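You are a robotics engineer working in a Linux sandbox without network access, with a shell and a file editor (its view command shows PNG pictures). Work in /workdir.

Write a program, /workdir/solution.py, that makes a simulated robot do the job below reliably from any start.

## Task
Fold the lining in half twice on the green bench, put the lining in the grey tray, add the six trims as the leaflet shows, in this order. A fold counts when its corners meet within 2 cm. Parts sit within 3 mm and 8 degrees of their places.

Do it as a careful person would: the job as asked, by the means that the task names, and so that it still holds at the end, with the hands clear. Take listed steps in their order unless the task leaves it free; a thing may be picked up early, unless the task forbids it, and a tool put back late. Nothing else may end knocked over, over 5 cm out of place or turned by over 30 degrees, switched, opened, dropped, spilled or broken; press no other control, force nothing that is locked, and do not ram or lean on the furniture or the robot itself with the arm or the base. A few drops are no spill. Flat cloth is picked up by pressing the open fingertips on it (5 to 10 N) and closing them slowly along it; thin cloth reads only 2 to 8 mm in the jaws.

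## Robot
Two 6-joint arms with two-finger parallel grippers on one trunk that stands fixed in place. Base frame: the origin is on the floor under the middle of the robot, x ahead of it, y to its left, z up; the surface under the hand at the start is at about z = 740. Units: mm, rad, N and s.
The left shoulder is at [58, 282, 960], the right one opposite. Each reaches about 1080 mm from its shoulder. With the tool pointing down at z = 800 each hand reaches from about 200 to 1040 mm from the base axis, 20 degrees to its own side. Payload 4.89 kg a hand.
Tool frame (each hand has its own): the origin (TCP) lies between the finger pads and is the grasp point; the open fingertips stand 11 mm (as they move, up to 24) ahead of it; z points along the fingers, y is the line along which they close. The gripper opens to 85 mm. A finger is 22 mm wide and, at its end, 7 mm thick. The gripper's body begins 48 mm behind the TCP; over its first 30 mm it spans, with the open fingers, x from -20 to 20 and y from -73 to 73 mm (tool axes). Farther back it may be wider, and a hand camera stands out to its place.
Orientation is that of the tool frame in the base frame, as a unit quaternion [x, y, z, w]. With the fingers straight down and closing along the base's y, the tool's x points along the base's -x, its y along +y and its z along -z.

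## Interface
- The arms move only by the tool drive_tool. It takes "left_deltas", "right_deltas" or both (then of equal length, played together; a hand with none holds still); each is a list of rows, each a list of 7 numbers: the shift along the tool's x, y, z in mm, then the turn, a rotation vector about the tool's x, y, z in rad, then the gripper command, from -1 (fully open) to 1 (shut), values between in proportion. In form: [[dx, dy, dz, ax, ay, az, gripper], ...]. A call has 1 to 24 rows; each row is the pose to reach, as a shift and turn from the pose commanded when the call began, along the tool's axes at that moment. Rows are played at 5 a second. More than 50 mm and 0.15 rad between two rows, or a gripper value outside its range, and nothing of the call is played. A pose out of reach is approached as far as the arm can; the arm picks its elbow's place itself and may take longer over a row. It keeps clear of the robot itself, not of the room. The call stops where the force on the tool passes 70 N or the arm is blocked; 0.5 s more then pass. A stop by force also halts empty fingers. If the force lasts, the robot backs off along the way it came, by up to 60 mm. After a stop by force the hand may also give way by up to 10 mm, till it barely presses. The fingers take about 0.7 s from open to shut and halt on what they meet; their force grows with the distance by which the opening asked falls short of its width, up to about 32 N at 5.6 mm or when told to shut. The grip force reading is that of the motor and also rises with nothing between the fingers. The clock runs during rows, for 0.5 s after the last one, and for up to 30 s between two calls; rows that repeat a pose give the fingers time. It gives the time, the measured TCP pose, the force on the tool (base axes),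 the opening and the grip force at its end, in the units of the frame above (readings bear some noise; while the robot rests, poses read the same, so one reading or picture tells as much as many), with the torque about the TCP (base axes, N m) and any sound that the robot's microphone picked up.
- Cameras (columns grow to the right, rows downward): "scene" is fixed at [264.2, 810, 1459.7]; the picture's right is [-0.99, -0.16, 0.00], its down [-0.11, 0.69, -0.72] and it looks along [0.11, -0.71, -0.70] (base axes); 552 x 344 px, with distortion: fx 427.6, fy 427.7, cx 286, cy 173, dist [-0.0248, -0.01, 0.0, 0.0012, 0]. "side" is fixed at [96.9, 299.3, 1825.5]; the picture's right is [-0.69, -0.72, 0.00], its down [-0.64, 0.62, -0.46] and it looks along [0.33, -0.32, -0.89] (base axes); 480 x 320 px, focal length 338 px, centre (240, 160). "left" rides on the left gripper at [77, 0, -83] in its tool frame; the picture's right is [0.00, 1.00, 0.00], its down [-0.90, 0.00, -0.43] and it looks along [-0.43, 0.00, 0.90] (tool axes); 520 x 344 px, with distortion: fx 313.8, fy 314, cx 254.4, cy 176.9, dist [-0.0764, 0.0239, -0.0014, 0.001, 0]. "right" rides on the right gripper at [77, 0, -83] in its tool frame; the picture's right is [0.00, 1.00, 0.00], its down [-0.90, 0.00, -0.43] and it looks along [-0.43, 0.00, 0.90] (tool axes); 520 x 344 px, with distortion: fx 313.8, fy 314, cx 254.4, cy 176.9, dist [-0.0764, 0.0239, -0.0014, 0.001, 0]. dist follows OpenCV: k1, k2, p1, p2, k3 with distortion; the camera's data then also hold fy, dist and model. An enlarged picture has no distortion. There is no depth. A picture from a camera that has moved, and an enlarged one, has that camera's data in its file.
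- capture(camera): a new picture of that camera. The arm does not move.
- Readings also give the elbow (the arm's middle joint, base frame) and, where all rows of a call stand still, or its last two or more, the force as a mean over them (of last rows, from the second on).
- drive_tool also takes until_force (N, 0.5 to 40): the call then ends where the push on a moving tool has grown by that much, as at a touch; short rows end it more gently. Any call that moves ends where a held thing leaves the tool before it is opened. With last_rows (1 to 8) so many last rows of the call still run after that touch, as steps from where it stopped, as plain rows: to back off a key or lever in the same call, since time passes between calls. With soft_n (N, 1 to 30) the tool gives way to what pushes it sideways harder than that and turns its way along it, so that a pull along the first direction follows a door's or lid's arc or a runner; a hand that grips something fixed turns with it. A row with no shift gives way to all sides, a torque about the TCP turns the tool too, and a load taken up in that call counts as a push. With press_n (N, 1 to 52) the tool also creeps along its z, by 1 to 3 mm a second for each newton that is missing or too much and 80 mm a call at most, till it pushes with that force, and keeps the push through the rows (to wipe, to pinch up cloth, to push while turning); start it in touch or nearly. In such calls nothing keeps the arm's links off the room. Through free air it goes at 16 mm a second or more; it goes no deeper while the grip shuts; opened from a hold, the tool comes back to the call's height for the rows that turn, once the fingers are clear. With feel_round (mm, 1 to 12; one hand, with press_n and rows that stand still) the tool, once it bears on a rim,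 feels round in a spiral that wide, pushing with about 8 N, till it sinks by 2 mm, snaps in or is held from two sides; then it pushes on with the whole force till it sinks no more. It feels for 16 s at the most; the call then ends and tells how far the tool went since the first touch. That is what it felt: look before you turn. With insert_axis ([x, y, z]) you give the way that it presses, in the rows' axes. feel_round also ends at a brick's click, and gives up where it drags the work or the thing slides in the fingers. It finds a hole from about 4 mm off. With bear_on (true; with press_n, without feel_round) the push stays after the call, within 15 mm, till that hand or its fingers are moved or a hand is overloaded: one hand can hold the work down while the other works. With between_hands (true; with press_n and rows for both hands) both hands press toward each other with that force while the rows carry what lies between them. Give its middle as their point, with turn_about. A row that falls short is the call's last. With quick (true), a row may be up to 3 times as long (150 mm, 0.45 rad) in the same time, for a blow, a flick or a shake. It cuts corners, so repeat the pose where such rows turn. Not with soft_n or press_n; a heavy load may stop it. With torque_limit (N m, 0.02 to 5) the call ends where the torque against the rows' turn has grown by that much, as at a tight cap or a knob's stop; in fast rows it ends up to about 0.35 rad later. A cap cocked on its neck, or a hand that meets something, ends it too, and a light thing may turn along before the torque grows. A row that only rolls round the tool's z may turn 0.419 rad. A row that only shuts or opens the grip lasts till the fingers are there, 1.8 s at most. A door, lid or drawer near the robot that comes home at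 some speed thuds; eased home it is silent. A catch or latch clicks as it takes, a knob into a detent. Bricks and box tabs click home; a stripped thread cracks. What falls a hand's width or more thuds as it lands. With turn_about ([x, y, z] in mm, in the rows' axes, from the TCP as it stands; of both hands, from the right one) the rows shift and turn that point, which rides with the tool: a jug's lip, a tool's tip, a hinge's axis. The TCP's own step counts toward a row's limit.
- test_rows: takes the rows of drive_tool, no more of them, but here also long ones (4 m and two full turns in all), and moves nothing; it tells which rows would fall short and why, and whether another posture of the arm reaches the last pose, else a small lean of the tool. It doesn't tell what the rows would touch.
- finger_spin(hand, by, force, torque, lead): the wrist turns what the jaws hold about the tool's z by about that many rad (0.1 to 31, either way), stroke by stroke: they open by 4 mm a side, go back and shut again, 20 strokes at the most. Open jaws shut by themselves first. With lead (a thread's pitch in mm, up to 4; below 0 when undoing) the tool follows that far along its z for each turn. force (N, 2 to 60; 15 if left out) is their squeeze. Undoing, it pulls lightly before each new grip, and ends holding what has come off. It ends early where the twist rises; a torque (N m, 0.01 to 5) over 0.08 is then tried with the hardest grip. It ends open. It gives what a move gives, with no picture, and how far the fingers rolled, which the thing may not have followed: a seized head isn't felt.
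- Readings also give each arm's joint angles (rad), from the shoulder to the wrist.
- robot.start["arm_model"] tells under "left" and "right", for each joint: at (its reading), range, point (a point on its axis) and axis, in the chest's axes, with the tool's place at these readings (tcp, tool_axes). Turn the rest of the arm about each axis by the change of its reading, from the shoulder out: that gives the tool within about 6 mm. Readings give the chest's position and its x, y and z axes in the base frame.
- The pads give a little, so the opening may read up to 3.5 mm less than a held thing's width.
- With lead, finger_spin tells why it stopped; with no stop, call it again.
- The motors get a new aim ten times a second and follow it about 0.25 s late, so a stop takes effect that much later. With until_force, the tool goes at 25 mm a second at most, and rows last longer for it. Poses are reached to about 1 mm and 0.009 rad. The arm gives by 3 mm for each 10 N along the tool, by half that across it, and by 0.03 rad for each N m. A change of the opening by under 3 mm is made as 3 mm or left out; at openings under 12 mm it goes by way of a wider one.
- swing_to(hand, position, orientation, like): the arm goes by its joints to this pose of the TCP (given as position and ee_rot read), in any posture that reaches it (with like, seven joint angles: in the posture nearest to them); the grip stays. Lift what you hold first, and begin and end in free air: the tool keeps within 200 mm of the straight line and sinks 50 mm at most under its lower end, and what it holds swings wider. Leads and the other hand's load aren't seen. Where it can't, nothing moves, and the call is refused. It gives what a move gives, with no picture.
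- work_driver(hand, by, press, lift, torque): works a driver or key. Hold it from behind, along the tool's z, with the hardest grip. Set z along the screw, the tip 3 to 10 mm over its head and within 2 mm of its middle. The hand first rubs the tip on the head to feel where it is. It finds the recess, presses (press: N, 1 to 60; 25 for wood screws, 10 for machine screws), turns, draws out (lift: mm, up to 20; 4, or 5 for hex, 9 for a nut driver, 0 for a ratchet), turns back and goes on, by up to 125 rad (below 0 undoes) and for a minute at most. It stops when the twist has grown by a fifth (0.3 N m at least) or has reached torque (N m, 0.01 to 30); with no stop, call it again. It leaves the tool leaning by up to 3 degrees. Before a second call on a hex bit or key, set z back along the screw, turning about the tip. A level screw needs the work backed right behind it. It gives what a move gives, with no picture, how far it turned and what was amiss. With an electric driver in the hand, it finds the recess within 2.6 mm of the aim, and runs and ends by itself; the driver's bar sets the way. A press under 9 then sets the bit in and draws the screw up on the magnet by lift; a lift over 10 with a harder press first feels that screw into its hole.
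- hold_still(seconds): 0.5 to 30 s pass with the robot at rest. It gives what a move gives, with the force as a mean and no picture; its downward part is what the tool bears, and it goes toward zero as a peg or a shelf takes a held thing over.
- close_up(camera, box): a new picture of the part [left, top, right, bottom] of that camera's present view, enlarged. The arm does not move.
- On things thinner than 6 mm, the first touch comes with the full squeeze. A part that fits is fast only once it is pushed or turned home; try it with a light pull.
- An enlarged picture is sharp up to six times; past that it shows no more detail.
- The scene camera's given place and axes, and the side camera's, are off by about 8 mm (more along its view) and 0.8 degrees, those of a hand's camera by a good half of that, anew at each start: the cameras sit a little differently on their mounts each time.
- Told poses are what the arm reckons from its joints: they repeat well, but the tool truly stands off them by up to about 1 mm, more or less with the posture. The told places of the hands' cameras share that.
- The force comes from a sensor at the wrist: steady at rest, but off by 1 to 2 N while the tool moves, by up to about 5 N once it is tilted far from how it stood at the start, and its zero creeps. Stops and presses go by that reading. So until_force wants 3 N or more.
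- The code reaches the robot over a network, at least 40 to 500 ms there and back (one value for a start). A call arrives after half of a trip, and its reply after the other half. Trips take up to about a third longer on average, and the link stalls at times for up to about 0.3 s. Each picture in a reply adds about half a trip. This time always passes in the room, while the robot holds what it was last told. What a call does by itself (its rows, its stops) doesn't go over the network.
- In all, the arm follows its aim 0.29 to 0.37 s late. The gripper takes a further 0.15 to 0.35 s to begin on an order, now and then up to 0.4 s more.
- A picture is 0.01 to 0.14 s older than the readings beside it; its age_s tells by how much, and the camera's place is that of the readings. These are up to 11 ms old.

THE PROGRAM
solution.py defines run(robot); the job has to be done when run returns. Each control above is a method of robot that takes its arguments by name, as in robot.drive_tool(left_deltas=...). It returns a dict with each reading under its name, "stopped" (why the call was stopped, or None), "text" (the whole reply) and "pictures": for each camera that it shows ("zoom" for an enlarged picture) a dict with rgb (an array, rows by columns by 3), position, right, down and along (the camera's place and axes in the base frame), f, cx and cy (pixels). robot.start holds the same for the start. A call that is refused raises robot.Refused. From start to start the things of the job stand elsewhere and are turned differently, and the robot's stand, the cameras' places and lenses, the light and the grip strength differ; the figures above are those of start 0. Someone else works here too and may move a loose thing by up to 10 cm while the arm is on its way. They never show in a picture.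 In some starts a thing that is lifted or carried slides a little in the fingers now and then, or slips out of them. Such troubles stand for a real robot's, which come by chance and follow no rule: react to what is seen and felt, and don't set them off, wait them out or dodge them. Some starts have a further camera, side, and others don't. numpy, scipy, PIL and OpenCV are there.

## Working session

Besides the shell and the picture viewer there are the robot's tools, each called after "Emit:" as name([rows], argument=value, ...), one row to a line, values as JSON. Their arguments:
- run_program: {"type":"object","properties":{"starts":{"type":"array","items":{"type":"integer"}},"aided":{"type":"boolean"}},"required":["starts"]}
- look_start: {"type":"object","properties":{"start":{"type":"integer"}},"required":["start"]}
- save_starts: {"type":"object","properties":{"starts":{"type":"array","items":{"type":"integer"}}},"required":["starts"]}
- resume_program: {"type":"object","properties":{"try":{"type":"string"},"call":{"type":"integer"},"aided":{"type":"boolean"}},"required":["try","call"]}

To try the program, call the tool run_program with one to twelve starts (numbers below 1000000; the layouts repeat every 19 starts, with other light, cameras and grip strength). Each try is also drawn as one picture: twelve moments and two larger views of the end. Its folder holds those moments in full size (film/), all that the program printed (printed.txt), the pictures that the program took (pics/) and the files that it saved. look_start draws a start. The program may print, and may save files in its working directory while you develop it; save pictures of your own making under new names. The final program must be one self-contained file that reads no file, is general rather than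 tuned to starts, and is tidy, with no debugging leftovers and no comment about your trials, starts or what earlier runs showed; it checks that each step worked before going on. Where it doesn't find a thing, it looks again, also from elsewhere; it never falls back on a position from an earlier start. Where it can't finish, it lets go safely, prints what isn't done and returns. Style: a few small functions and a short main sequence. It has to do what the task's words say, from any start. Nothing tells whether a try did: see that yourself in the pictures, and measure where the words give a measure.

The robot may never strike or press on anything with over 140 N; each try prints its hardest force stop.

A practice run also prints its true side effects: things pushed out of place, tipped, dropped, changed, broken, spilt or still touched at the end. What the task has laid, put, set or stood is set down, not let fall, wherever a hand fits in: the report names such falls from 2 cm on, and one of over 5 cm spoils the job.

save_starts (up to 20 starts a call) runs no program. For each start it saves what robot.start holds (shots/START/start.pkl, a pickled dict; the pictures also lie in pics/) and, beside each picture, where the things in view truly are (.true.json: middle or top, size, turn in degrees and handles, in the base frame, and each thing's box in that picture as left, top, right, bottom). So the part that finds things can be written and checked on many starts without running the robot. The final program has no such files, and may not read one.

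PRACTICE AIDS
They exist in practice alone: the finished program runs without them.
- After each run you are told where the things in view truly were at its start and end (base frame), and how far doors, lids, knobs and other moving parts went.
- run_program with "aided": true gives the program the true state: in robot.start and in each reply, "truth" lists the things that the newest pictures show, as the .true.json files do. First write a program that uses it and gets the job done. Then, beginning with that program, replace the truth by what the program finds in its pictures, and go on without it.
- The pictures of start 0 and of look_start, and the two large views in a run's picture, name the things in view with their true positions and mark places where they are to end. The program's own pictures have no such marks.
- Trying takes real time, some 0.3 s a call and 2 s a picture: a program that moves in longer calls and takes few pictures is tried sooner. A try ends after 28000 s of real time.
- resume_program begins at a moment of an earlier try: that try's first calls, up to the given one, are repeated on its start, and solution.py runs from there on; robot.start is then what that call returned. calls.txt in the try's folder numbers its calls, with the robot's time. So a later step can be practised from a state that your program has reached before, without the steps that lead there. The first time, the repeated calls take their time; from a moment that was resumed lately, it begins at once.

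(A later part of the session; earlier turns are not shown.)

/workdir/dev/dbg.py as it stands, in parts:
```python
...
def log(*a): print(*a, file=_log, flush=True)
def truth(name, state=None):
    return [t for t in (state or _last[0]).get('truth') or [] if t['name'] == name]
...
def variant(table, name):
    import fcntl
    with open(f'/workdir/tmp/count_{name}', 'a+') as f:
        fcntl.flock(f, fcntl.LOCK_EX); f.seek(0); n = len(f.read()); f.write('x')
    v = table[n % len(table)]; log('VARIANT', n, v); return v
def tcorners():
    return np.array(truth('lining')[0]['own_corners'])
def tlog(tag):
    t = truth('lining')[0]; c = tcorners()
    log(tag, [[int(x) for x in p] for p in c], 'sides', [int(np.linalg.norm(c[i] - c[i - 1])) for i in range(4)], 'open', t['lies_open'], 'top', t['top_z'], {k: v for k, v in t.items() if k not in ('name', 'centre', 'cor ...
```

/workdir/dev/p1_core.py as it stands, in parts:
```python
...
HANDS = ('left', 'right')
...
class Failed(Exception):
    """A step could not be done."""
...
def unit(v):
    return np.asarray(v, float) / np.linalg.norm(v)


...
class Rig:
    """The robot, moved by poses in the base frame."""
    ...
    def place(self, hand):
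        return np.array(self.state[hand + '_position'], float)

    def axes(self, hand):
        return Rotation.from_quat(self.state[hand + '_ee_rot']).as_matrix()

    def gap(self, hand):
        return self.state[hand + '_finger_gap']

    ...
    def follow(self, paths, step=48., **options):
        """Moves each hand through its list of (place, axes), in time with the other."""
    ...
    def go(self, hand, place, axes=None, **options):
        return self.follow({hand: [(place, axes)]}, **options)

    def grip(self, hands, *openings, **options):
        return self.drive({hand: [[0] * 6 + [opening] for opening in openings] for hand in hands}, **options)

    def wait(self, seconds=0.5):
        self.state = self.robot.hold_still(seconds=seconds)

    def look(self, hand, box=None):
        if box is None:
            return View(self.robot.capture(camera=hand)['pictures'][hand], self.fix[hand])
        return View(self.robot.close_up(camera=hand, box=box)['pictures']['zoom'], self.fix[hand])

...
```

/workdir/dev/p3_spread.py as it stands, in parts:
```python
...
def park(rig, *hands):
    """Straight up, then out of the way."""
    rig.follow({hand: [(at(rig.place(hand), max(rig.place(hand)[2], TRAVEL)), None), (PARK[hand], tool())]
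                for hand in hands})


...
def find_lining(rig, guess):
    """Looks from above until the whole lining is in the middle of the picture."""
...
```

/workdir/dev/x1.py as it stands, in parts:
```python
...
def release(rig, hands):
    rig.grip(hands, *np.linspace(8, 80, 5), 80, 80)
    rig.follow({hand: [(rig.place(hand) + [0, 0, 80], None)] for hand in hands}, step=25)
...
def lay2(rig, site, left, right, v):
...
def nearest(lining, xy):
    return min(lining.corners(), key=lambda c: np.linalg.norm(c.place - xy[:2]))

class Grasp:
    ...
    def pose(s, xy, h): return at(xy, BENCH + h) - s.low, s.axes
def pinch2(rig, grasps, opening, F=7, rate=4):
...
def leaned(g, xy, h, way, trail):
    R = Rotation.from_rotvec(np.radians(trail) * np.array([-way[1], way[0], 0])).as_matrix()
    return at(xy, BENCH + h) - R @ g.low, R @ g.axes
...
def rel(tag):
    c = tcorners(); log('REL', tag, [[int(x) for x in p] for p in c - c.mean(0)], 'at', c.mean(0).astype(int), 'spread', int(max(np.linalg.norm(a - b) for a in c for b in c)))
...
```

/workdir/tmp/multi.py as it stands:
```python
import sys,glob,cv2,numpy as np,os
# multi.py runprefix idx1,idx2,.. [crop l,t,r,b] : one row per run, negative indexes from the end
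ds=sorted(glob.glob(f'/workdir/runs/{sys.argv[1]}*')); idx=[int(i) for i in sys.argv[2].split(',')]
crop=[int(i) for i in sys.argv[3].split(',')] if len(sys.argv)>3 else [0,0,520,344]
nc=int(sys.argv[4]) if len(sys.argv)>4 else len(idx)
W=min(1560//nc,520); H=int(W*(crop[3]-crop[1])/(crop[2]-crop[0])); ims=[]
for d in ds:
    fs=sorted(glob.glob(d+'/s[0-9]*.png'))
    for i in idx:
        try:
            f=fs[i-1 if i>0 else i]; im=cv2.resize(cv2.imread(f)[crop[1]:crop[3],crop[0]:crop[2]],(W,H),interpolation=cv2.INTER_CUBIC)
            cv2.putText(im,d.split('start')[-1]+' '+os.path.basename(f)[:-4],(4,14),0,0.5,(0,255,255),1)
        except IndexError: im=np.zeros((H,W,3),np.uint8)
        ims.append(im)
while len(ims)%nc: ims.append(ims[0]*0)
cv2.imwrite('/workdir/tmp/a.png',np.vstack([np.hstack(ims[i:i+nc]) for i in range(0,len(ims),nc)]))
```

View /workdir/tmp/a.png

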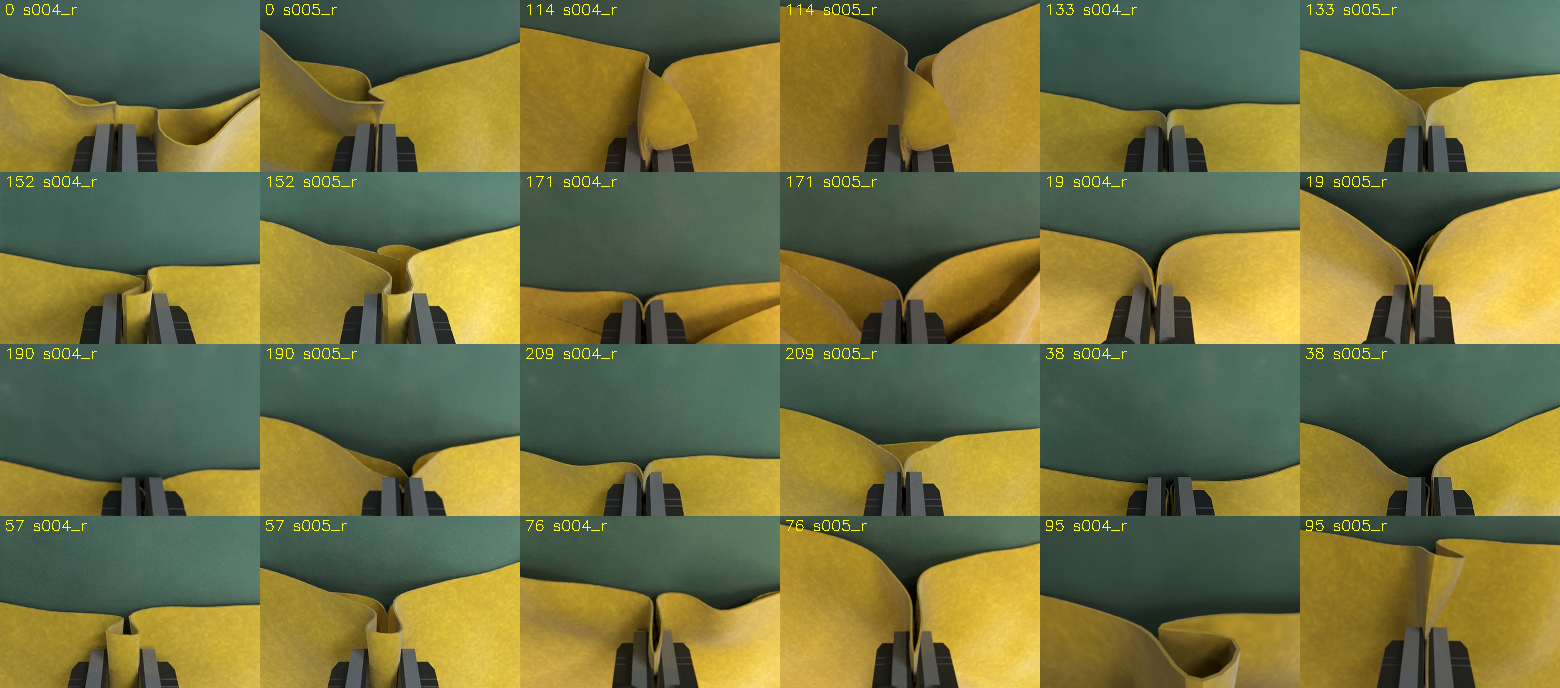

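```bash
cd /workdir
cat > dev/x2.py <<'E'

def drape2(rig, G, ends, way, length, v, drag=45, first=0.2):
    high = length + 20; trail = v['trail']; h1 = v.get('h1', 12)
    S = {h: ends[h] - way * (length + drag) for h in G}
    rig.follow({h: [g.pose(g.xy, high)] for h, g in G.items()}, step=15)
    rig.follow({h: [g.pose(S[h], high)] for h, g in G.items()}, step=15)
    rig.wait(1.5)
    rig.follow({h: [leaned(g, S[h] + way * drag * first, high - 25, way, trail * .2), leaned(g, ends[h] - way * 45, 30, way, trail), leaned(g, ends[h], h1 + trail / 8, way, trail)] for h, g in G.items()}, step=15)
    rig.look('right'); rel('DOWN')
    if not trail and not v['sweep']: return release(rig, list(G))
    rig.grip(G, 8, 14, 20, 20, 20)
    if v['sweep']:
        rig.follow({h: [leaned(g, ends[h] + way * 10, v['sweep'] + trail / 6, way, trail), leaned(g, ends[h] + way * 50, v['sweep'] + trail / 6, way, trail)] for h, g in G.items()}, step=6)
    else:
        rig.follow({h: [(rig.place(h) - rig.axes(h)[:, 2] * 40, None)] for h in G}, step=8)
    rig.follow({h: [(rig.place(h) + [0, 0, 100], None)] for h in G}, step=25)
def laid(rig, site):
    L = find_lining(rig, np.array([420., -340.]))
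    c = tcorners(); a, b = nearest(L, c[2]), nearest(L, c[3]); a.place, b.place = c[2][:2], c[3][:2]
    lay2(rig, site, a, b, dict(D=36, opening=42))
    find_lining(rig, site); tlog('LAID')
def fold1(rig, site, v, end=95):
    c = tcorners()[:, :2]
    across = unit(c[1] - c[0]); G = {}
    for h, n, f, s in (('left', c[1], c[2], -1), ('right', c[0], c[3], 1)):
        d = unit(f - n); G[h] = Grasp(n + d * 155 + across * s * 13, d, yaw0=60 * s)
    rig.follow({h: [g.pose(g.xy, 300)] for h, g in G.items()})
    if not pinch2(rig, G, 42): release(rig, HANDS); raise Failed('pinch')
    way = np.array([across[1], -across[0]])
    drape2(rig, G, {h: G[h].xy + way * end for h in G}, way, 135, v)
    L = find_lining(rig, site + [30, 0]); c = tcorners()
    log('REL F1 bottom-top', c[2] - c[1], c[3] - c[0], 'top', truth('lining')[0]['top_z'])
    return L
E
cat > dev/e17.py <<'E'

TABLE = [dict(F=F, trail=t, sweep=s, op=op, e=e) for t, s in ((0, 0), (0, 7), (35, 0), (35, 7)) for F, op, e in ((13, 43, 8), (16, 43, 8), (19, 45, 5))]
def run(robot):
    v = variant(TABLE, 'e17')
    rig = Rig(robot); park(rig, *HANDS)
    site = np.array([415., -164.])
    laid(rig, site); L = fold1(rig, site, v, end=85)
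    c = tcorners()[:, :2]; l, r = (c[1] + c[2]) / 2, (c[0] + c[3]) / 2
    across = unit(l - r); way = np.array([across[1], -across[0]]); m = (l + r) / 2
    m = m + way * max(((c[2] + c[3]) / 2 - m) @ way, ((c[0] + c[1]) / 2 - m) @ way)
    o = L.outline[np.abs((L.outline - m) @ across) < 15]; far = ((o - m) @ way).max(); log('REL far', far)
    G = {'right': Grasp(m + way * v['e'], across, -way * 15), 'left': Grasp(m + way * (far - 10), across, way * 20)}
    rig.follow({h: [g.pose(g.xy, 300)] for h, g in G.items()})
    ok = pinch2(rig, G, v['op'], v['F']); log('REL gaps', rig.gap('left'), rig.gap('right'))
    if not ok: release(rig, G); return
    rig.follow({h: [g.pose(g.xy, 40)] for h, g in G.items()}, step=15)
    rig.look('right', [130, 90, 390, 262]); rig.look('left', [130, 90, 390, 262]); rel('UP')
    drape2(rig, G, {h: g.xy + across * 100 - way * 10 for h, g in G.items()}, across, 135, v, drag=60, first=.3)
    L = find_lining(rig, site + [0, 30]); rel('FOLD2'); log('REL top', truth('lining')[0]['top_z']); rig.look('right', [150, 20, 370, 200])
    spine = L.outline[np.abs((L.outline - L.centre) @ way) < 15]; spine = spine[(spine - L.centre) @ across > 0].mean(0)
    sp = 42; opening = sp + 8
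    g = Grasp(spine - across * (sp - opening / 2), -across, shift=1)
    if not pinch2(rig, {'right': g}, opening, 10): release(rig, ['right']); return
    rig.look('right'); rel('PINCHED')
    p = rig.place('right')[:2]
    rig.follow({'right': [g.pose(p + [-5, 15], 30), g.pose([365, 25], 55), g.pose([360, 120], 55), g.pose([360, 190], 40), g.pose([360, 235], 20)]}, step=12)
    rig.look('right'); rel('DRAGGED')
    rig.grip(['right'], 10, 25, 40, 55, 70, 70, 70); rig.go('right', rig.place('right') + [0, 0, 100], step=20)
    L = find_lining(rig, np.array([360., 170.])); rel('TRAY'); rig.look('right', [150, 20, 370, 200])
E
dev/mk x1 x2 e17
```

```text
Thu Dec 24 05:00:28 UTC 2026
```

Emit:
run_program(starts=[0,19,38,57,76,95,114,133,152,171,190,209], aided=true)

```text
start 0: the program ran to its end; ended at 191 s after 80 calls; force stops 0; side effects: none; picture: runs/022_start0/film.png
truly, at the start (base frame, mm): lining middle [407.0, -355.0, 753.0], its own corners [[380.0, -401.0, 741.0], [317.0, -346.0, 741.0], [361.0, -203.0, 741.0], [522.0, -417.0, 741.0]], 38% lying open; green bench top [620.0, 125.0, 740.0], turned 90.0 degrees; grey tray top [360.0, 170.0, 746.0], turned -90.0 degrees; small webbing roll middle [540.0, 433.0, 761.0], turned -9.0 degrees; small thread cone middle [466.0, 446.0, 788.0], turned -84.0 degrees; zip tape roll middle [418.0, 368.0, 764.0], turned -84.0 degrees; wound bobbin middle [406.0, 421.0, 755.0], turned 35.0 degrees; wound bobbin middle [357.0, 361.0, 755.0], turned -50.0 degrees; strap buckle middle [247.0, 392.0, 755.0], turned 75.0 degrees; tray leaflet middle [690.0, -10.0, 873.0], turned -90.0 degrees; grey tray middle [420.0, 170.0, 774.0], turned -90.0 degrees; trims board middle [400.0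, 401.0, 747.0], turned -84.0 degrees; roll of pouch cloth middle [854.0, -400.0, 782.0], turned -180.0 degrees
truly, at the end (base frame, mm): lining middle [367.0, 176.0, 751.0], its own corners [[261.0, 141.0, 763.0], [265.0, 131.0, 747.0], [382.0, 51.0, 747.0], [396.0, 52.0, 753.0]], 32% lying open; green bench top [620.0, 125.0, 740.0], turned 90.0 degrees; grey tray top [360.0, 170.0, 746.0], turned -90.0 degrees; small webbing roll middle [540.0, 433.0, 761.0], turned -9.0 degrees; small thread cone middle [466.0, 446.0, 788.0], turned -84.0 degrees; zip tape roll middle [418.0, 368.0, 764.0], turned -84.0 degrees; wound bobbin middle [406.0, 421.0, 755.0], turned 35.0 degrees; wound bobbin middle [357.0, 361.0, 755.0], turned -50.0 degrees; strap buckle middle [247.0, 392.0, 755.0], turned 75.0 degrees; trims board middle [400.0, 401.0, 747.0], turned -84.0 degrees; grey tray middle [420.0, 170.0, 774.0], turned -90.0 degrees; tray leaflet middle [710.0, -10.0, 873.0], turned -90.0 degrees

start 19: the program ran to its end; ended at 183 s after 80 calls; force stops 0; side effects: none; picture: runs/022_start19/film.png
truly, at the start (base frame, mm): lining middle [407.0, -355.0, 753.0], its own corners [[380.0, -401.0, 741.0], [317.0, -346.0, 741.0], [362.0, -203.0, 741.0], [522.0, -416.0, 741.0]], 38% lying open; green bench top [620.0, 125.0, 740.0], turned 90.0 degrees; grey tray top [360.0, 170.0, 746.0], turned -90.0 degrees; small webbing roll middle [540.0, 433.0, 761.0], turned -9.0 degrees; small thread cone middle [465.0, 446.0, 788.0], turned -84.0 degrees; zip tape roll middle [418.0, 368.0, 764.0], turned -84.0 degrees; wound bobbin middle [406.0, 421.0, 755.0], turned 35.0 degrees; wound bobbin middle [357.0, 361.0, 755.0], turned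 -50.0 degrees; strap buckle middle [247.0, 392.0, 755.0], turned 75.0 degrees; tray leaflet middle [690.0, -10.0, 873.0], turned -90.0 degrees; trims board middle [399.0, 401.0, 747.0], turned -84.0 degrees; grey tray middle [420.0, 170.0, 774.0], turned -90.0 degrees; roll of pouch cloth middle [854.0, -400.0, 782.0], turned -180.0 degrees
truly, at the end (base frame, mm): lining middle [362.0, 148.0, 755.0], its own corners [[260.0, 164.0, 776.0], [264.0, 126.0, 747.0], [311.0, 51.0, 768.0], [358.0, 54.0, 783.0]], 30% lying open; green bench top [620.0, 125.0, 740.0], turned 90.0 degrees; grey tray top [360.0, 170.0, 746.0], turned -90.0 degrees; small webbing roll middle [540.0, 433.0, 761.0], turned -9.0 degrees; small thread cone middle [465.0, 446.0, 788.0], turned -84.0 degrees; zip tape roll middle [418.0, 368.0, 764.0], turned -84.0 degrees; wound bobbin middle [406.0, 421.0, 755.0], turned 35.0 degrees; wound bobbin middle [357.0, 361.0, 755.0], turned -50.0 degrees; strap buckle middle [247.0, 392.0, 755.0], turned 75.0 degrees; trims board middle [399.0, 401.0, 747.0], turned -84.0 degrees; grey tray middle [420.0, 170.0, 774.0], turned -90.0 degrees; tray leaflet middle [690.0, -10.0, 873.0], turned -90.0 degrees

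start 38: the program ran to its end; ended at 185 s after 80 calls; force stops 0; side effects: none; picture: runs/022_start38/film.png
truly, at the start (base frame, mm): lining middle [407.0, -355.0, 753.0], its own corners [[380.0, -401.0, 741.0], [317.0, -346.0, 741.0], [361.0, -203.0, 741.0], [522.0, -417.0, 741.0]], 38% lying open; green bench top [620.0, 125.0, 740.0], turned 90.0 degrees; grey tray top [360.0, 170.0, 746.0], turned -90.0 degrees; small webbing roll middle [540.0, 433.0, 761.0], turned -9.0 degrees; small thread cone middle [466.0, 446.0, 788.0], turned -84.0 degrees; zip tape roll middle [418.0, 368.0, 764.0], turned -84.0 degrees; wound bobbin middle [406.0, 421.0, 755.0], turned 35.0 degrees; wound bobbin middle [357.0, 361.0, 755.0], turned -50.0 degrees; strap buckle middle [247.0, 392.0, 755.0], turned 75.0 degrees; grey tray middle [420.0, 170.0, 774.0], turned -90.0 degrees; tray leaflet middle [690.0, -10.0, 873.0], turned -90.0 degrees; trims board middle [400.0, 401.0, 747.0], turned -84.0 degrees
truly, at the end (base frame, mm): lining middle [370.0, 154.0, 755.0], its own corners [[286.0, 113.0, 748.0], [262.0, 87.0, 747.0], [357.0, 44.0, 777.0], [458.0, 53.0, 796.0]], 34% lying open; green bench top [620.0, 125.0, 740.0], turned 90.0 degrees; grey tray top [361.0, 172.0, 746.0], turned -90.0 degrees; small webbing roll middle [540.0, 433.0, 761.0], turned -9.0 degrees; small thread cone middle [466.0, 446.0, 788.0], turned -84.0 degrees; zip tape roll middle [418.0, 368.0, 764.0], turned -84.0 degrees; wound bobbin middle [406.0, 421.0, 755.0], turned 35.0 degrees; wound bobbin middle [357.0, 361.0, 755.0], turned -50.0 degrees; strap buckle middle [247.0, 392.0, 755.0], turned 75.0 degrees; trims board middle [400.0, 401.0,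 747.0], turned -84.0 degrees; grey tray middle [421.0, 171.0, 774.0], turned -90.0 degrees; tray leaflet middle [711.0, -9.0, 873.0], turned -90.0 degrees

start 57: the program ran to its end; ended at 183 s after 78 calls; force stops 0; side effects: none; picture: runs/022_start57/film.png
truly, at the start (base frame, mm): lining middle [407.0, -355.0, 753.0], its own corners [[380.0, -401.0, 741.0], [317.0, -346.0, 741.0], [361.0, -203.0, 741.0], [522.0, -417.0, 741.0]], 38% lying open; green bench top [620.0, 125.0, 740.0], turned 90.0 degrees; grey tray top [360.0, 170.0, 746.0], turned -90.0 degrees; small webbing roll middle [540.0, 433.0, 761.0], turned -9.0 degrees; small thread cone middle [466.0, 446.0, 788.0], turned -84.0 degrees; zip tape roll middle [418.0, 368.0, 764.0], turned -84.0 degrees; wound bobbin middle [406.0, 421.0, 755.0], turned 35.0 degrees; wound bobbin middle [357.0, 361.0, 755.0], turned -50.0 degrees; strap buckle middle [247.0, 392.0, 755.0], turned 75.0 degrees; grey tray middle [420.0, 170.0, 774.0], turned -90.0 degrees; tray leaflet middle [690.0, -10.0, 873.0], turned -90.0 degrees; trims board middle [400.0, 401.0, 747.0], turned -84.0 degrees; roll of pouch cloth middle [854.0, -400.0, 782.0], turned -180.0 degrees
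truly, at the end (base frame, mm): lining middle [354.0, 181.0, 751.0], its own corners [[287.0, 102.0, 749.0], [279.0, 115.0, 747.0], [285.0, 102.0, 747.0], [287.0, 104.0, 748.0]], 24% lying open; green bench top [620.0, 125.0, 740.0], turned 90.0 degrees; grey tray top [360.0, 170.0, 746.0], turned -90.0 degrees; small webbing roll middle [540.0, 433.0, 761.0], turned -9.0 degrees; small thread cone middle [466.0, 446.0, 788.0], turned -84.0 degrees; zip tape roll middle [418.0, 368.0, 764.0], turned -84.0 degrees; wound bobbin middle [406.0, 421.0, 755.0], turned 35.0 degrees; wound bobbin middle [357.0, 361.0, 755.0], turned -50.0 degrees; strap buckle middle [247.0, 392.0, 755.0], turned 75.0 degrees; trims board middle [400.0, 401.0, 747.0], turned -84.0 degrees; grey tray middle [420.0, 170.0, 774.0], turned -90.0 degrees; tray leaflet middle [690.0, -10.0, 873.0], turned -90.0 degrees

start 76: the program ran to its end; ended at 187 s after 80 calls; force stops 0; side effects: none; picture: runs/022_start76/film.png
truly, at the start (base frame, mm): lining middle [407.0, -355.0, 753.0], its own corners [[380.0, -401.0, 741.0], [317.0, -346.0, 741.0], [361.0, -203.0, 741.0], [522.0, -417.0, 741.0]], 38% lying open; green bench top [620.0, 125.0, 740.0], turned 90.0 degrees; grey tray top [360.0, 170.0, 746.0], turned -90.0 degrees; small webbing roll middle [540.0, 433.0, 761.0], turned -9.0 degrees; small thread cone middle [466.0, 446.0, 788.0], turned -84.0 degrees; zip tape roll middle [418.0, 368.0, 764.0], turned -84.0 degrees; wound bobbin middle [406.0, 421.0, 755.0], turned 35.0 degrees; wound bobbin middle [357.0, 361.0, 755.0], turned -50.0 degrees; strap buckle middle [247.0, 392.0, 755.0], turned 75.0 degrees; tray leaflet middle [690.0, -10.0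, 873.0], turned -90.0 degrees; grey tray middle [420.0, 170.0, 774.0], turned -90.0 degrees; trims board middle [400.0, 401.0, 747.0], turned -84.0 degrees; roll of pouch cloth middle [854.0, -400.0, 782.0], turned -180.0 degrees
truly, at the end (base frame, mm): lining middle [370.0, 171.0, 752.0], its own corners [[276.0, 129.0, 747.0], [279.0, 113.0, 747.0], [290.0, 89.0, 747.0], [380.0, 61.0, 753.0]], 30% lying open; green bench top [620.0, 125.0, 740.0], turned 90.0 degrees; grey tray top [360.0, 170.0, 746.0], turned -90.0 degrees; small webbing roll middle [540.0, 433.0, 761.0], turned -9.0 degrees; small thread cone middle [466.0, 446.0, 788.0], turned -84.0 degrees; zip tape roll middle [418.0, 368.0, 764.0], turned -84.0 degrees; wound bobbin middle [406.0, 421.0, 755.0], turned 35.0 degrees; wound bobbin middle [357.0, 361.0, 755.0], turned -50.0 degrees; strap buckle middle [247.0, 392.0, 755.0], turned 75.0 degrees; trims board middle [400.0, 401.0, 747.0], turned -84.0 degrees; grey tray middle [420.0, 170.0, 774.0], turned -90.0 degrees; tray leaflet middle [690.0, -10.0, 873.0], turned -90.0 degrees

start 95: the program ran to its end; ended at 205 s after 80 calls; force stops 0; side effects: none; picture: runs/022_start95/film.png
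truly, at the start (base frame, mm): lining middle [407.0, -355.0, 753.0], its own corners [[380.0, -401.0, 741.0], [317.0, -346.0, 741.0], [361.0, -203.0, 741.0], [522.0, -417.0, 741.0]], 38% lying open; green bench top [620.0, 125.0, 740.0], turned 90.0 degrees; grey tray top [360.0, 170.0, 746.0], turned -90.0 degrees; small webbing roll middle [540.0, 433.0, 761.0], turned -9.0 degrees; small thread cone middle [466.0, 446.0, 788.0], turned -84.0 degrees; zip tape roll middle [418.0, 368.0, 764.0], turned -84.0 degrees; wound bobbin middle [406.0, 421.0, 755.0], turned 35.0 degrees; wound bobbin middle [357.0, 361.0, 755.0], turned -50.0 degrees; strap buckle middle [247.0, 392.0, 755.0], turned 75.0 degrees; tray leaflet middle [690.0, -10.0, 873.0], turned -90.0 degrees; grey tray middle [420.0, 170.0, 774.0], turned -90.0 degrees; trims board middle [400.0, 401.0, 747.0], turned -84.0 degrees
truly, at the end (base frame, mm): lining middle [371.0, 156.0, 753.0], its own corners [[275.0, 102.0, 747.0], [295.0, 82.0, 747.0], [325.0, 65.0, 747.0], [339.0, 58.0, 747.0]], 28% lying open; green bench top [620.0, 125.0, 740.0], turned 90.0 degrees; grey tray top [360.0, 170.0, 746.0], turned -90.0 degrees; small webbing roll middle [540.0, 433.0, 761.0], turned -9.0 degrees; small thread cone middle [466.0, 446.0, 788.0], turned -84.0 degrees; zip tape roll middle [418.0, 368.0, 764.0], turned -84.0 degrees; wound bobbin middle [406.0, 421.0, 755.0], turned 35.0 degrees; wound bobbin middle [357.0, 361.0, 755.0], turned -50.0 degrees; strap buckle middle [247.0, 392.0, 755.0], turned 75.0 degrees; trims board middle [400.0, 401.0, 747.0], turned -84.0 degrees; grey tray middle [420.0, 170.0, 774.0], turned -90.0 degrees; tray leaflet middle [690.0, -10.0, 873.0], turned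 -90.0 degrees

start 114: the program ran to its end; ended at 203 s after 80 calls; force stops 0; side effects: none; picture: runs/022_start114/film.png
truly, at the start (base frame, mm): lining middle [407.0, -355.0, 753.0], its own corners [[380.0, -401.0, 741.0], [317.0, -346.0, 741.0], [361.0, -203.0, 741.0], [522.0, -417.0, 741.0]], 38% lying open; green bench top [620.0, 125.0, 740.0], turned 90.0 degrees; grey tray top [360.0, 170.0, 746.0], turned -90.0 degrees; small webbing roll middle [540.0, 433.0, 761.0], turned -9.0 degrees; small thread cone middle [466.0, 446.0, 788.0], turned -84.0 degrees; zip tape roll middle [418.0, 368.0, 764.0], turned -84.0 degrees; wound bobbin middle [406.0, 421.0, 755.0], turned 35.0 degrees; wound bobbin middle [357.0, 361.0, 755.0], turned -50.0 degrees; strap buckle middle [247.0, 392.0, 755.0], turned 75.0 degrees; tray leaflet middle [690.0, -10.0, 873.0], turned -90.0 degrees; grey tray middle [420.0, 170.0, 774.0], turned -90.0 degrees; trims board middle [400.0, 401.0, 747.0], turned -84.0 degrees; roll of pouch cloth middle [854.0, -400.0, 782.0], turned -180.0 degrees
truly, at the end (base frame, mm): lining middle [363.0, 177.0, 750.0], its own corners [[300.0, 114.0, 750.0], [291.0, 93.0, 747.0], [291.0, 94.0, 748.0], [304.0, 98.0, 751.0]], 25% lying open; green bench top [620.0, 125.0, 740.0], turned 90.0 degrees; grey tray top [360.0, 170.0, 746.0], turned -90.0 degrees; small webbing roll middle [540.0, 433.0, 761.0], turned -9.0 degrees; small thread cone middle [466.0, 446.0, 788.0], turned -84.0 degrees; zip tape roll middle [418.0, 368.0, 764.0], turned -84.0 degrees; wound bobbin middle [406.0, 421.0, 755.0], turned 35.0 degrees; wound bobbin middle [357.0, 361.0, 755.0], turned -50.0 degrees; strap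 buckle middle [247.0, 392.0, 755.0], turned 75.0 degrees; trims board middle [400.0, 401.0, 747.0], turned -84.0 degrees; grey tray middle [420.0, 170.0, 774.0], turned -90.0 degrees; tray leaflet middle [690.0, -10.0, 873.0], turned -90.0 degrees

start 133: the program ran to its end; ended at 193 s after 80 calls; force stops 0; side effects: none; picture: runs/022_start133/film.png
truly, at the start (base frame, mm): lining middle [407.0, -355.0, 753.0], its own corners [[380.0, -401.0, 741.0], [317.0, -346.0, 741.0], [361.0, -203.0, 741.0], [522.0, -417.0, 741.0]], 38% lying open; green bench top [620.0, 125.0, 740.0], turned 90.0 degrees; grey tray top [360.0, 170.0, 746.0], turned -90.0 degrees; small webbing roll middle [540.0, 433.0, 761.0], turned -9.0 degrees; small thread cone middle [466.0, 446.0, 788.0], turned -84.0 degrees; zip tape roll middle [418.0, 368.0, 764.0], turned -84.0 degrees; wound bobbin middle [406.0, 421.0, 755.0], turned 35.0 degrees; wound bobbin middle [357.0, 361.0, 755.0], turned -50.0 degrees; strap buckle middle [247.0, 392.0, 755.0], turned 75.0 degrees; tray leaflet middle [690.0, -10.0, 873.0], turned -90.0 degrees; grey tray middle [420.0, 170.0, 774.0], turned -90.0 degrees; trims board middle [400.0, 401.0, 747.0], turned -84.0 degrees
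truly, at the end (base frame, mm): lining middle [366.0, 163.0, 755.0], its own corners [[269.0, 126.0, 747.0], [276.0, 126.0, 747.0], [382.0, 54.0, 761.0], [381.0, 55.0, 779.0]], 30% lying open; green bench top [620.0, 125.0, 740.0], turned 90.0 degrees; grey tray top [361.0, 173.0, 746.0], turned -91.0 degrees; small webbing roll middle [540.0, 433.0, 761.0], turned -9.0 degrees; small thread cone middle [466.0, 446.0, 788.0], turned -84.0 degrees; zip tape roll middle [418.0, 368.0, 764.0], turned -84.0 degrees; wound bobbin middle [406.0, 421.0, 755.0], turned 35.0 degrees; wound bobbin middle [357.0, 361.0, 755.0], turned -50.0 degrees; strap buckle middle [247.0, 392.0, 755.0], turned 75.0 degrees; trims board middle [400.0, 401.0, 747.0], turned -84.0 degrees; grey tray middle [421.0, 173.0, 774.0], turned -91.0 degrees; tray leaflet middle [711.0, -10.0, 873.0], turned -90.0 degrees

start 152: the program ran to its end; ended at 178 s after 80 calls; force stops 0; side effects: none; picture: runs/022_start152/film.png
truly, at the start (base frame, mm): lining middle [407.0, -355.0, 753.0], its own corners [[380.0, -401.0, 741.0], [317.0, -346.0, 741.0], [361.0, -203.0, 741.0], [522.0, -417.0, 741.0]], 38% lying open; green bench top [620.0, 125.0, 740.0], turned 90.0 degrees; grey tray top [360.0, 170.0, 746.0], turned -90.0 degrees; small webbing roll middle [540.0, 433.0, 761.0], turned -9.0 degrees; small thread cone middle [466.0, 446.0, 788.0], turned -84.0 degrees; zip tape roll middle [418.0, 368.0, 764.0], turned -84.0 degrees; wound bobbin middle [406.0, 421.0, 755.0], turned 35.0 degrees; wound bobbin middle [357.0, 361.0, 755.0], turned -50.0 degrees; strap buckle middle [247.0, 392.0, 755.0], turned 75.0 degrees; tray leaflet middle [690.0, -10.0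, 873.0], turned -90.0 degrees; trims board middle [400.0, 401.0, 747.0], turned -84.0 degrees; grey tray middle [420.0, 170.0, 774.0], turned -90.0 degrees
truly, at the end (base frame, mm): lining middle [366.0, 150.0, 750.0], its own corners [[261.0, 120.0, 747.0], [283.0, 79.0, 748.0], [355.0, 50.0, 773.0], [361.0, 57.0, 775.0]], 32% lying open; green bench top [620.0, 125.0, 740.0], turned 90.0 degrees; grey tray top [360.0, 170.0, 746.0], turned -90.0 degrees; small webbing roll middle [540.0, 433.0, 761.0], turned -9.0 degrees; small thread cone middle [466.0, 446.0, 788.0], turned -84.0 degrees; zip tape roll middle [418.0, 368.0, 764.0], turned -84.0 degrees; wound bobbin middle [406.0, 421.0, 755.0], turned 35.0 degrees; wound bobbin middle [357.0, 361.0, 755.0], turned -50.0 degrees; strap buckle middle [247.0, 392.0, 755.0], turned 75.0 degrees; trims board middle [400.0, 401.0, 747.0], turned -84.0 degrees; grey tray middle [420.0, 170.0, 774.0], turned -90.0 degrees; tray leaflet middle [690.0, -10.0, 873.0], turned -90.0 degrees

start 171: the program ran to its end; ended at 177 s after 78 calls; force stops 0; side effects: none; picture: runs/022_start171/film.png
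truly, at the start (base frame, mm): lining middle [407.0, -355.0, 753.0], its own corners [[380.0, -401.0, 741.0], [317.0, -346.0, 741.0], [361.0, -203.0, 741.0], [522.0, -417.0, 741.0]], 38% lying open; green bench top [620.0, 125.0, 740.0], turned 90.0 degrees; grey tray top [360.0, 170.0, 746.0], turned -90.0 degrees; small webbing roll middle [540.0, 433.0, 761.0], turned -9.0 degrees; small thread cone middle [466.0, 446.0, 788.0], turned -84.0 degrees; zip tape roll middle [418.0, 368.0, 764.0], turned -84.0 degrees; wound bobbin middle [406.0, 421.0, 755.0], turned 35.0 degrees; wound bobbin middle [357.0, 361.0, 755.0], turned -50.0 degrees; strap buckle middle [247.0, 392.0, 755.0], turned 75.0 degrees; tray leaflet middle [690.0, -10.0, 873.0], turned -90.0 degrees; trims board middle [400.0, 401.0, 747.0], turned -84.0 degrees; grey tray middle [420.0, 170.0, 774.0], turned -90.0 degrees
truly, at the end (base frame, mm): lining middle [362.0, 193.0, 751.0], its own corners [[263.0, 146.0, 747.0], [289.0, 125.0, 747.0], [298.0, 116.0, 747.0], [298.0, 140.0, 749.0]], 27% lying open; green bench top [620.0, 125.0, 740.0], turned 90.0 degrees; grey tray top [360.0, 170.0, 746.0], turned -90.0 degrees; small webbing roll middle [540.0, 433.0, 761.0], turned -9.0 degrees; small thread cone middle [466.0, 446.0, 788.0], turned -84.0 degrees; zip tape roll middle [418.0, 368.0, 764.0], turned -84.0 degrees; wound bobbin middle [406.0, 421.0, 755.0], turned 35.0 degrees; wound bobbin middle [357.0, 361.0, 755.0], turned -50.0 degrees; strap buckle middle [247.0, 392.0, 755.0], turned 75.0 degrees; trims board middle [400.0, 401.0, 747.0], turned -84.0 degrees; grey tray middle [420.0, 170.0, 774.0], turned -90.0 degrees; tray leaflet middle [690.0, -10.0, 873.0], turned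 -90.0 degrees

start 190: the program ran to its end; ended at 135 s after 48 calls; force stops 0; side effects: none; picture: runs/022_start190/film.png
truly, at the start (base frame, mm): lining middle [407.0, -355.0, 753.0], its own corners [[380.0, -401.0, 741.0], [317.0, -346.0, 741.0], [362.0, -203.0, 741.0], [522.0, -416.0, 741.0]], 38% lying open; green bench top [620.0, 125.0, 740.0], turned 90.0 degrees; grey tray top [360.0, 170.0, 746.0], turned -90.0 degrees; small webbing roll middle [540.0, 433.0, 761.0], turned -9.0 degrees; small thread cone middle [465.0, 446.0, 788.0], turned -84.0 degrees; zip tape roll middle [418.0, 368.0, 764.0], turned -84.0 degrees; wound bobbin middle [406.0, 421.0, 755.0], turned 35.0 degrees; wound bobbin middle [357.0, 361.0, 755.0], turned -50.0 degrees; strap buckle middle [247.0, 392.0, 755.0], turned 75.0 degrees; roll of pouch cloth middle [854.0, -400.0, 782.0], turned -180.0 degrees; grey tray middle [420.0, 170.0, 774.0], turned -90.0 degrees; tray leaflet middle [690.0, -10.0, 873.0], turned -90.0 degrees; trims board middle [399.0, 401.0, 747.0], turned -84.0 degrees; roll of pouch cloth middle [969.0, -410.0, 790.0], turned -180.0 degrees
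truly, at the end (base frame, mm): lining middle [420.0, -169.0, 743.0], its own corners [[326.0, -301.0, 741.0], [351.0, -29.0, 744.0], [353.0, -21.0, 744.0], [343.0, -313.0, 741.0]], 49% lying open; green bench top [620.0, 125.0, 740.0], turned 90.0 degrees; grey tray top [360.0, 170.0, 746.0], turned -90.0 degrees; small webbing roll middle [540.0, 433.0, 761.0], turned -9.0 degrees; small thread cone middle [465.0, 446.0, 788.0], turned -84.0 degrees; zip tape roll middle [418.0, 368.0, 764.0], turned -84.0 degrees; wound bobbin middle [406.0, 421.0, 755.0], turned 35.0 degrees; wound bobbin middle [357.0, 361.0, 755.0], turned -50.0 degrees; strap buckle middle [247.0, 392.0, 755.0], turned 75.0 degrees; tray leaflet middle [690.0, -10.0, 873.0], turned -90.0 degrees; grey tray middle [420.0, 170.0, 774.0], turned -90.0 degrees; roll of pouch cloth middle [854.0, -400.0, 782.0], turned -180.0 degrees

start 209: the program ran to its end; ended at 192 s after 80 calls; force stops 0; side effects: none; picture: runs/022_start209/film.png
truly, at the start (base frame, mm): lining middle [407.0, -355.0, 753.0], its own corners [[380.0, -401.0, 741.0], [317.0, -346.0, 741.0], [361.0, -203.0, 741.0], [522.0, -417.0, 741.0]], 38% lying open; green bench top [620.0, 125.0, 740.0], turned 90.0 degrees; grey tray top [360.0, 170.0, 746.0], turned -90.0 degrees; small webbing roll middle [540.0, 433.0, 761.0], turned -9.0 degrees; small thread cone middle [466.0, 446.0, 788.0], turned -84.0 degrees; zip tape roll middle [418.0, 368.0, 764.0], turned -84.0 degrees; wound bobbin middle [406.0, 421.0, 755.0], turned 35.0 degrees; wound bobbin middle [357.0, 361.0, 755.0], turned -50.0 degrees; strap buckle middle [247.0, 392.0, 755.0], turned 75.0 degrees; tray leaflet middle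 [690.0, -10.0, 873.0], turned -90.0 degrees; grey tray middle [420.0, 170.0, 774.0], turned -90.0 degrees; trims board middle [400.0, 401.0, 747.0], turned -84.0 degrees; roll of pouch cloth middle [854.0, -400.0, 782.0], turned -180.0 degrees
truly, at the end (base frame, mm): lining middle [360.0, 154.0, 751.0], its own corners [[238.0, 158.0, 775.0], [288.0, 76.0, 747.0], [354.0, 50.0, 772.0], [357.0, 61.0, 772.0]], 32% lying open; green bench top [620.0, 125.0, 740.0], turned 90.0 degrees; grey tray top [360.0, 170.0, 746.0], turned -90.0 degrees; small webbing roll middle [540.0, 433.0, 761.0], turned -9.0 degrees; small thread cone middle [466.0, 446.0, 788.0], turned -84.0 degrees; zip tape roll middle [418.0, 368.0, 764.0], turned -84.0 degrees; wound bobbin middle [406.0, 421.0, 755.0], turned 35.0 degrees; wound bobbin middle [357.0, 361.0, 755.0], turned -50.0 degrees; strap buckle middle [247.0, 392.0, 755.0], turned 75.0 degrees; trims board middle [400.0, 401.0, 747.0], turned -84.0 degrees; grey tray middle [420.0, 170.0, 774.0], turned -90.0 degrees; tray leaflet middle [690.0, -10.0, 873.0], turned -90.0 degrees
```

```bash
cd /workdir; tmp/lg 022 'REL F\|REL T\|REL gaps\|REL top\|REL DR\|REL PI' 130 | grep -v 'held thing'
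```

```text
== 022_start0
VARIANT 9 {'F': 13, 'trail': 35, 'sweep': 7, 'op': 43, 'e': 8}
== 022_start114
VARIANT 3 {'F': 13, 'trail': 0, 'sweep': 7, 'op': 43, 'e': 8}
== 022_start133
VARIANT 10 {'F': 16, 'trail': 35, 'sweep': 7, 'op': 43, 'e': 8}
== 022_start152
VARIANT 5 {'F': 19, 'trail': 0, 'sweep': 7, 'op': 45, 'e': 5}
== 022_start171
VARIANT 2 {'F': 19, 'trail': 0, 'sweep': 0, 'op': 45, 'e': 5}
== 022_start19
VARIANT 6 {'F': 13, 'trail': 35, 'sweep': 0, 'op': 43, 'e': 8}
== 022_start190
VARIANT 0 {'F': 13, 'trail': 0, 'sweep': 0, 'op': 43, 'e': 8}
== 022_start209
VARIANT 4 {'F': 16, 'trail': 0, 'sweep': 7, 'op': 43, 'e': 8}
== 022_start38
VARIANT 11 {'F': 19, 'trail': 35, 'sweep': 7, 'op': 45, 'e': 5}
== 022_start57
VARIANT 1 {'F': 16, 'trail': 0, 'sweep': 0, 'op': 43, 'e': 8}
== 022_start76
VARIANT 8 {'F': 19, 'trail': 35, 'sweep': 0, 'op': 45, 'e': 5}
== 022_start95
VARIANT 7 {'F': 16, 'trail': 35, 'sweep': 0, 'op': 43, 'e': 8}
```

```bash
cd /workdir; cat tmp/lg; tmp/lg 022 'REL F|REL T|REL gaps|REL top|REL DO|REL UP' 130 | grep -v 'held thing' | sed 's/at \[.*\] spread/s/; s/REL //; s/, /,/g'; python3 tmp/multi.py 022 5,6,7,8,9,10 0,0,520,344 12
```

```text
#!/bin/bash
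for d in /workdir/runs/$1*; do echo == ${d##*/}; grep -E "VARIANT|FAILED|!call|$2" $d/log.txt | grep -v until_force | sed -E 's/pinch2.*->/pinch ->/; s/F\[[^]]*\]//g; s/ +/ /g; s/\{\}$//; s/np.float64//g' | cut -c1-${3:-170}; done
== 022_start0
VARIANT 9 {'F': 13,'trail': 35,'sweep': 7,'op': 43,'e': 8}
DOWN [[2,-156,-1],[-3,152,2],[-1,158,1],[2,-153,-2]] s 315
F1 bottom-top [ 3. 6. -1.] [ 0. 3. -1.] top 747.0
gaps 2.7 1.9
UP [[-18,-121,-1],[4,121,1],[14,138,1],[0,-139,-1]] s 278
DOWN [[-69,17,-2],[-45,3,-2],[34,27,-2],[81,-47,7]] s 164
FOLD2 [[-70,16,-2],[-45,4,-2],[34,27,-2],[81,-47,7]] s 165
top 777.0
TRAY [[-65,47,10],[-61,37,-5],[56,-42,-5],[70,-41,0]] s 162
== 022_start114
VARIANT 3 {'F': 13,'trail': 0,'sweep': 7,'op': 43,'e': 8}
DOWN [[-3,-158,0],[-3,153,0],[6,159,0],[0,-153,0]] s 318
F1 bottom-top [ 4. 5. -1.] [ 2. 3. -1.] top 755.0
gaps 1.9 3.0
UP [[-1,-128,-1],[0,128,2],[1,132,1],[0,-131,-1]] s 264
DOWN [[0,-2,1],[0,10,0],[-3,-1,0],[1,-7,0]] s 17
FOLD2 [[3,3,1],[-2,5,-1],[-6,-4,-1],[5,-4,1]] s 13
top 763.0
TRAY [[3,14,1],[-5,-6,-2],[-5,-5,-1],[7,-1,2]] s 23
== 022_start133
VARIANT 10 {'F': 16,'trail': 35,'sweep': 7,'op': 43,'e': 8}
DOWN [[0,-157,-1],[0,152,1],[1,158,1],[0,-153,-2]] s 316
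F1 bottom-top [1. 6. 0.] [ 0. 4. -1.] top 747.0
gaps 3.2 2.2
UP [[-18,-130,-1],[8,130,1],[20,144,1],[-11,-143,-1]] s 289
DOWN [[-71,6,-2],[-43,11,-2],[71,29,-1],[43,-47,5]] s 144
FOLD2 [[-73,5,-2],[-43,11,-2],[72,29,-1],[44,-47,5]] s 146
top 773.0
TRAY [[-58,35,-11],[-51,35,-11],[55,-36,2],[54,-35,20]] s 136
== 022_start152
VARIANT 5 {'F': 19,'trail': 0,'sweep': 7,'op': 45,'e': 5}
DOWN [[-2,-157,0],[-6,152,0],[4,159,0],[4,-154,0]] s 317
F1 bottom-top [ 6. 7. -1.] [3. 3. 0.] top 755.0
gaps 3.9 2.4
UP [[-10,-127,0],[1,128,1],[8,138,0],[0,-140,0]] s 279
DOWN [[-36,-20,-1],[-23,42,-1],[27,6,3],[33,-28,-1]] s 90
FOLD2 [[-34,-18,0],[-24,42,0],[26,5,2],[32,-29,0]] s 90
top 771.0
TRAY [[-54,43,-13],[-32,2,-12],[40,-26,12],[46,-19,14]] s 121
== 022_start171
VARIANT 2 {'F': 19,'trail': 0,'sweep': 0,'op': 45,'e': 5}
DOWN [[0,-158,0],[-4,152,1],[4,160,0],[1,-154,0]] s 318
F1 bottom-top [ 9. 8. -2.] [ 2. 4. -1.] top 756.0
gaps 3.5 2.7
UP [[-13,-121,0],[2,120,2],[12,130,0],[0,-129,0]] s 259
DOWN [[-24,-3,-2],[-6,-3,-2],[21,8,-1],[10,-2,5]] s 47
FOLD2 [[-24,0,-2],[-5,0,-2],[19,3,-1],[11,-3,5]] s 44
top 767.0
TRAY [[-24,14,0],[2,-6,0],[11,-15,0],[11,8,1]] s 46
== 022_start19
VARIANT 6 {'F': 13,'trail': 35,'sweep': 0,'op': 43,'e': 8}
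DOWN [[-1,-156,-1],[0,153,2],[1,157,1],[0,-154,-1]] s 314
F1 bottom-top [ 2. 4. -1.] [2. 2. 0.] top 746.0
gaps 5.2 2.1
UP [[-5,-134,-1],[0,132,1],[7,145,0],[0,-143,-1]] s 288
DOWN [[-50,8,-2],[-16,22,-2],[3,16,-2],[64,-47,6]] s 128
FOLD2 [[-51,7,-2],[-17,22,-2],[3,16,-2],[64,-47,6]] s 128
top 775.0
TRAY [[-38,65,7],[-34,27,-21],[12,-47,0],[59,-44,14]] s 147
== 022_start190
VARIANT 0 {'F': 13,'trail': 0,'sweep': 0,'op': 43,'e': 8}
DOWN [[-2,-157,0],[-6,152,0],[4,160,0],[5,-155,0]] s 317
F1 bottom-top [11. 8. -1.] [7. 2. 0.] top 757.0
gaps 0.0 2.8
== 022_start209
VARIANT 4 {'F': 16,'trail': 0,'sweep': 7,'op': 43,'e': 8}
DOWN [[-1,-158,0],[-2,153,1],[3,160,0],[1,-155,0]] s 318
F1 bottom-top [ 5. 7. -2.] [2. 3. 0.] top 753.0
gaps 2.4 2.4
UP [[-13,-122,-1],[8,123,1],[10,127,0],[-4,-129,-1]] s 257
DOWN [[-39,14,-4],[-23,12,-4],[29,-2,-4],[32,-24,12]] s 83
FOLD2 [[-37,15,-5],[-24,10,-5],[27,-3,-5],[33,-22,15]] s 82
top 765.0
TRAY [[-71,71,8],[-21,-10,-19],[44,-36,5],[47,-25,5]] s 158
== 022_start38
VARIANT 11 {'F': 19,'trail': 35,'sweep': 7,'op': 45,'e': 5}
DOWN [[1,-157,-1],[-1,153,2],[0,157,1],[0,-152,-1]] s 315
F1 bottom-top [ 2. 4. -1.] [-1. 5. 0.] top 749.0
gaps 3.3 1.9
UP [[-5,-132,-1],[-4,132,1],[6,148,1],[3,-149,-1]] s 298
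DOWN [[-52,-25,-1],[-69,44,-1],[1,59,-1],[120,-79,4]] s 226
FOLD2 [[-53,-24,-1],[-68,45,-1],[1,59,-1],[120,-79,3]] s 225
top 784.0
TRAY [[-54,38,-19],[-78,12,-20],[16,-30,10],[117,-21,29]] s 204
== 022_start57
VARIANT 1 {'F': 16,'trail': 0,'sweep': 0,'op': 43,'e': 8}
DOWN [[-1,-157,0],[-4,153,0],[2,159,0],[3,-154,0]] s 317
F1 bottom-top [ 8. 6. -1.] [6. 3. 0.] top 756.0
gaps 2.3 2.7
UP [[12,-128,0],[-14,125,1],[-11,131,0],[12,-129,-1]] s 262
DOWN [[3,-9,0],[-7,18,0],[-1,0,0],[5,-8,0]] s 30
FOLD2 [[3,-9,0],[-7,18,0],[-1,0,0],[5,-9,0]] s 30
top 770.0
TRAY [[2,-3,1],[-5,9,0],[0,-3,0],[2,-1,0]] s 15
== 022_start76
VARIANT 8 {'F': 19,'trail': 35,'sweep': 0,'op': 45,'e': 5}
DOWN [[0,-158,-1],[-1,153,2],[1,158,1],[0,-153,-2]] s 316
F1 bottom-top [ 3. 5. -1.] [ 0. 5. -1.] top 746.0
gaps 6.5 2.0
UP [[-4,-134,-1],[-5,133,1],[0,143,0],[9,-142,0]] s 286
DOWN [[-29,19,0],[-28,13,-2],[-16,-5,-2],[75,-28,5]] s 115
FOLD2 [[-29,20,-1],[-29,13,-2],[-17,-5,-2],[75,-29,5]] s 116
top 769.0
TRAY [[-30,31,-1],[-27,15,-1],[-16,-9,-1],[73,-37,4]] s 124
== 022_start95
VARIANT 7 {'F': 16,'trail': 35,'sweep': 0,'op': 43,'e': 8}
DOWN [[1,-158,-1],[-1,153,2],[0,159,1],[0,-154,-1]] s 318
F1 bottom-top [ 2. 6. -1.] [-1. 3. 0.] top 746.0
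gaps 1.9 1.9
UP [[-4,-132,0],[-2,130,1],[4,140,0],[2,-139,0]] s 280
DOWN [[-24,2,0],[-17,2,0],[11,-5,0],[29,1,0]] s 54
FOLD2 [[-24,1,0],[-17,3,0],[12,-5,0],[30,1,0]] s 55
top 767.0
TRAY [[-33,25,0],[-13,5,0],[16,-11,0],[30,-18,0]] s 77
```

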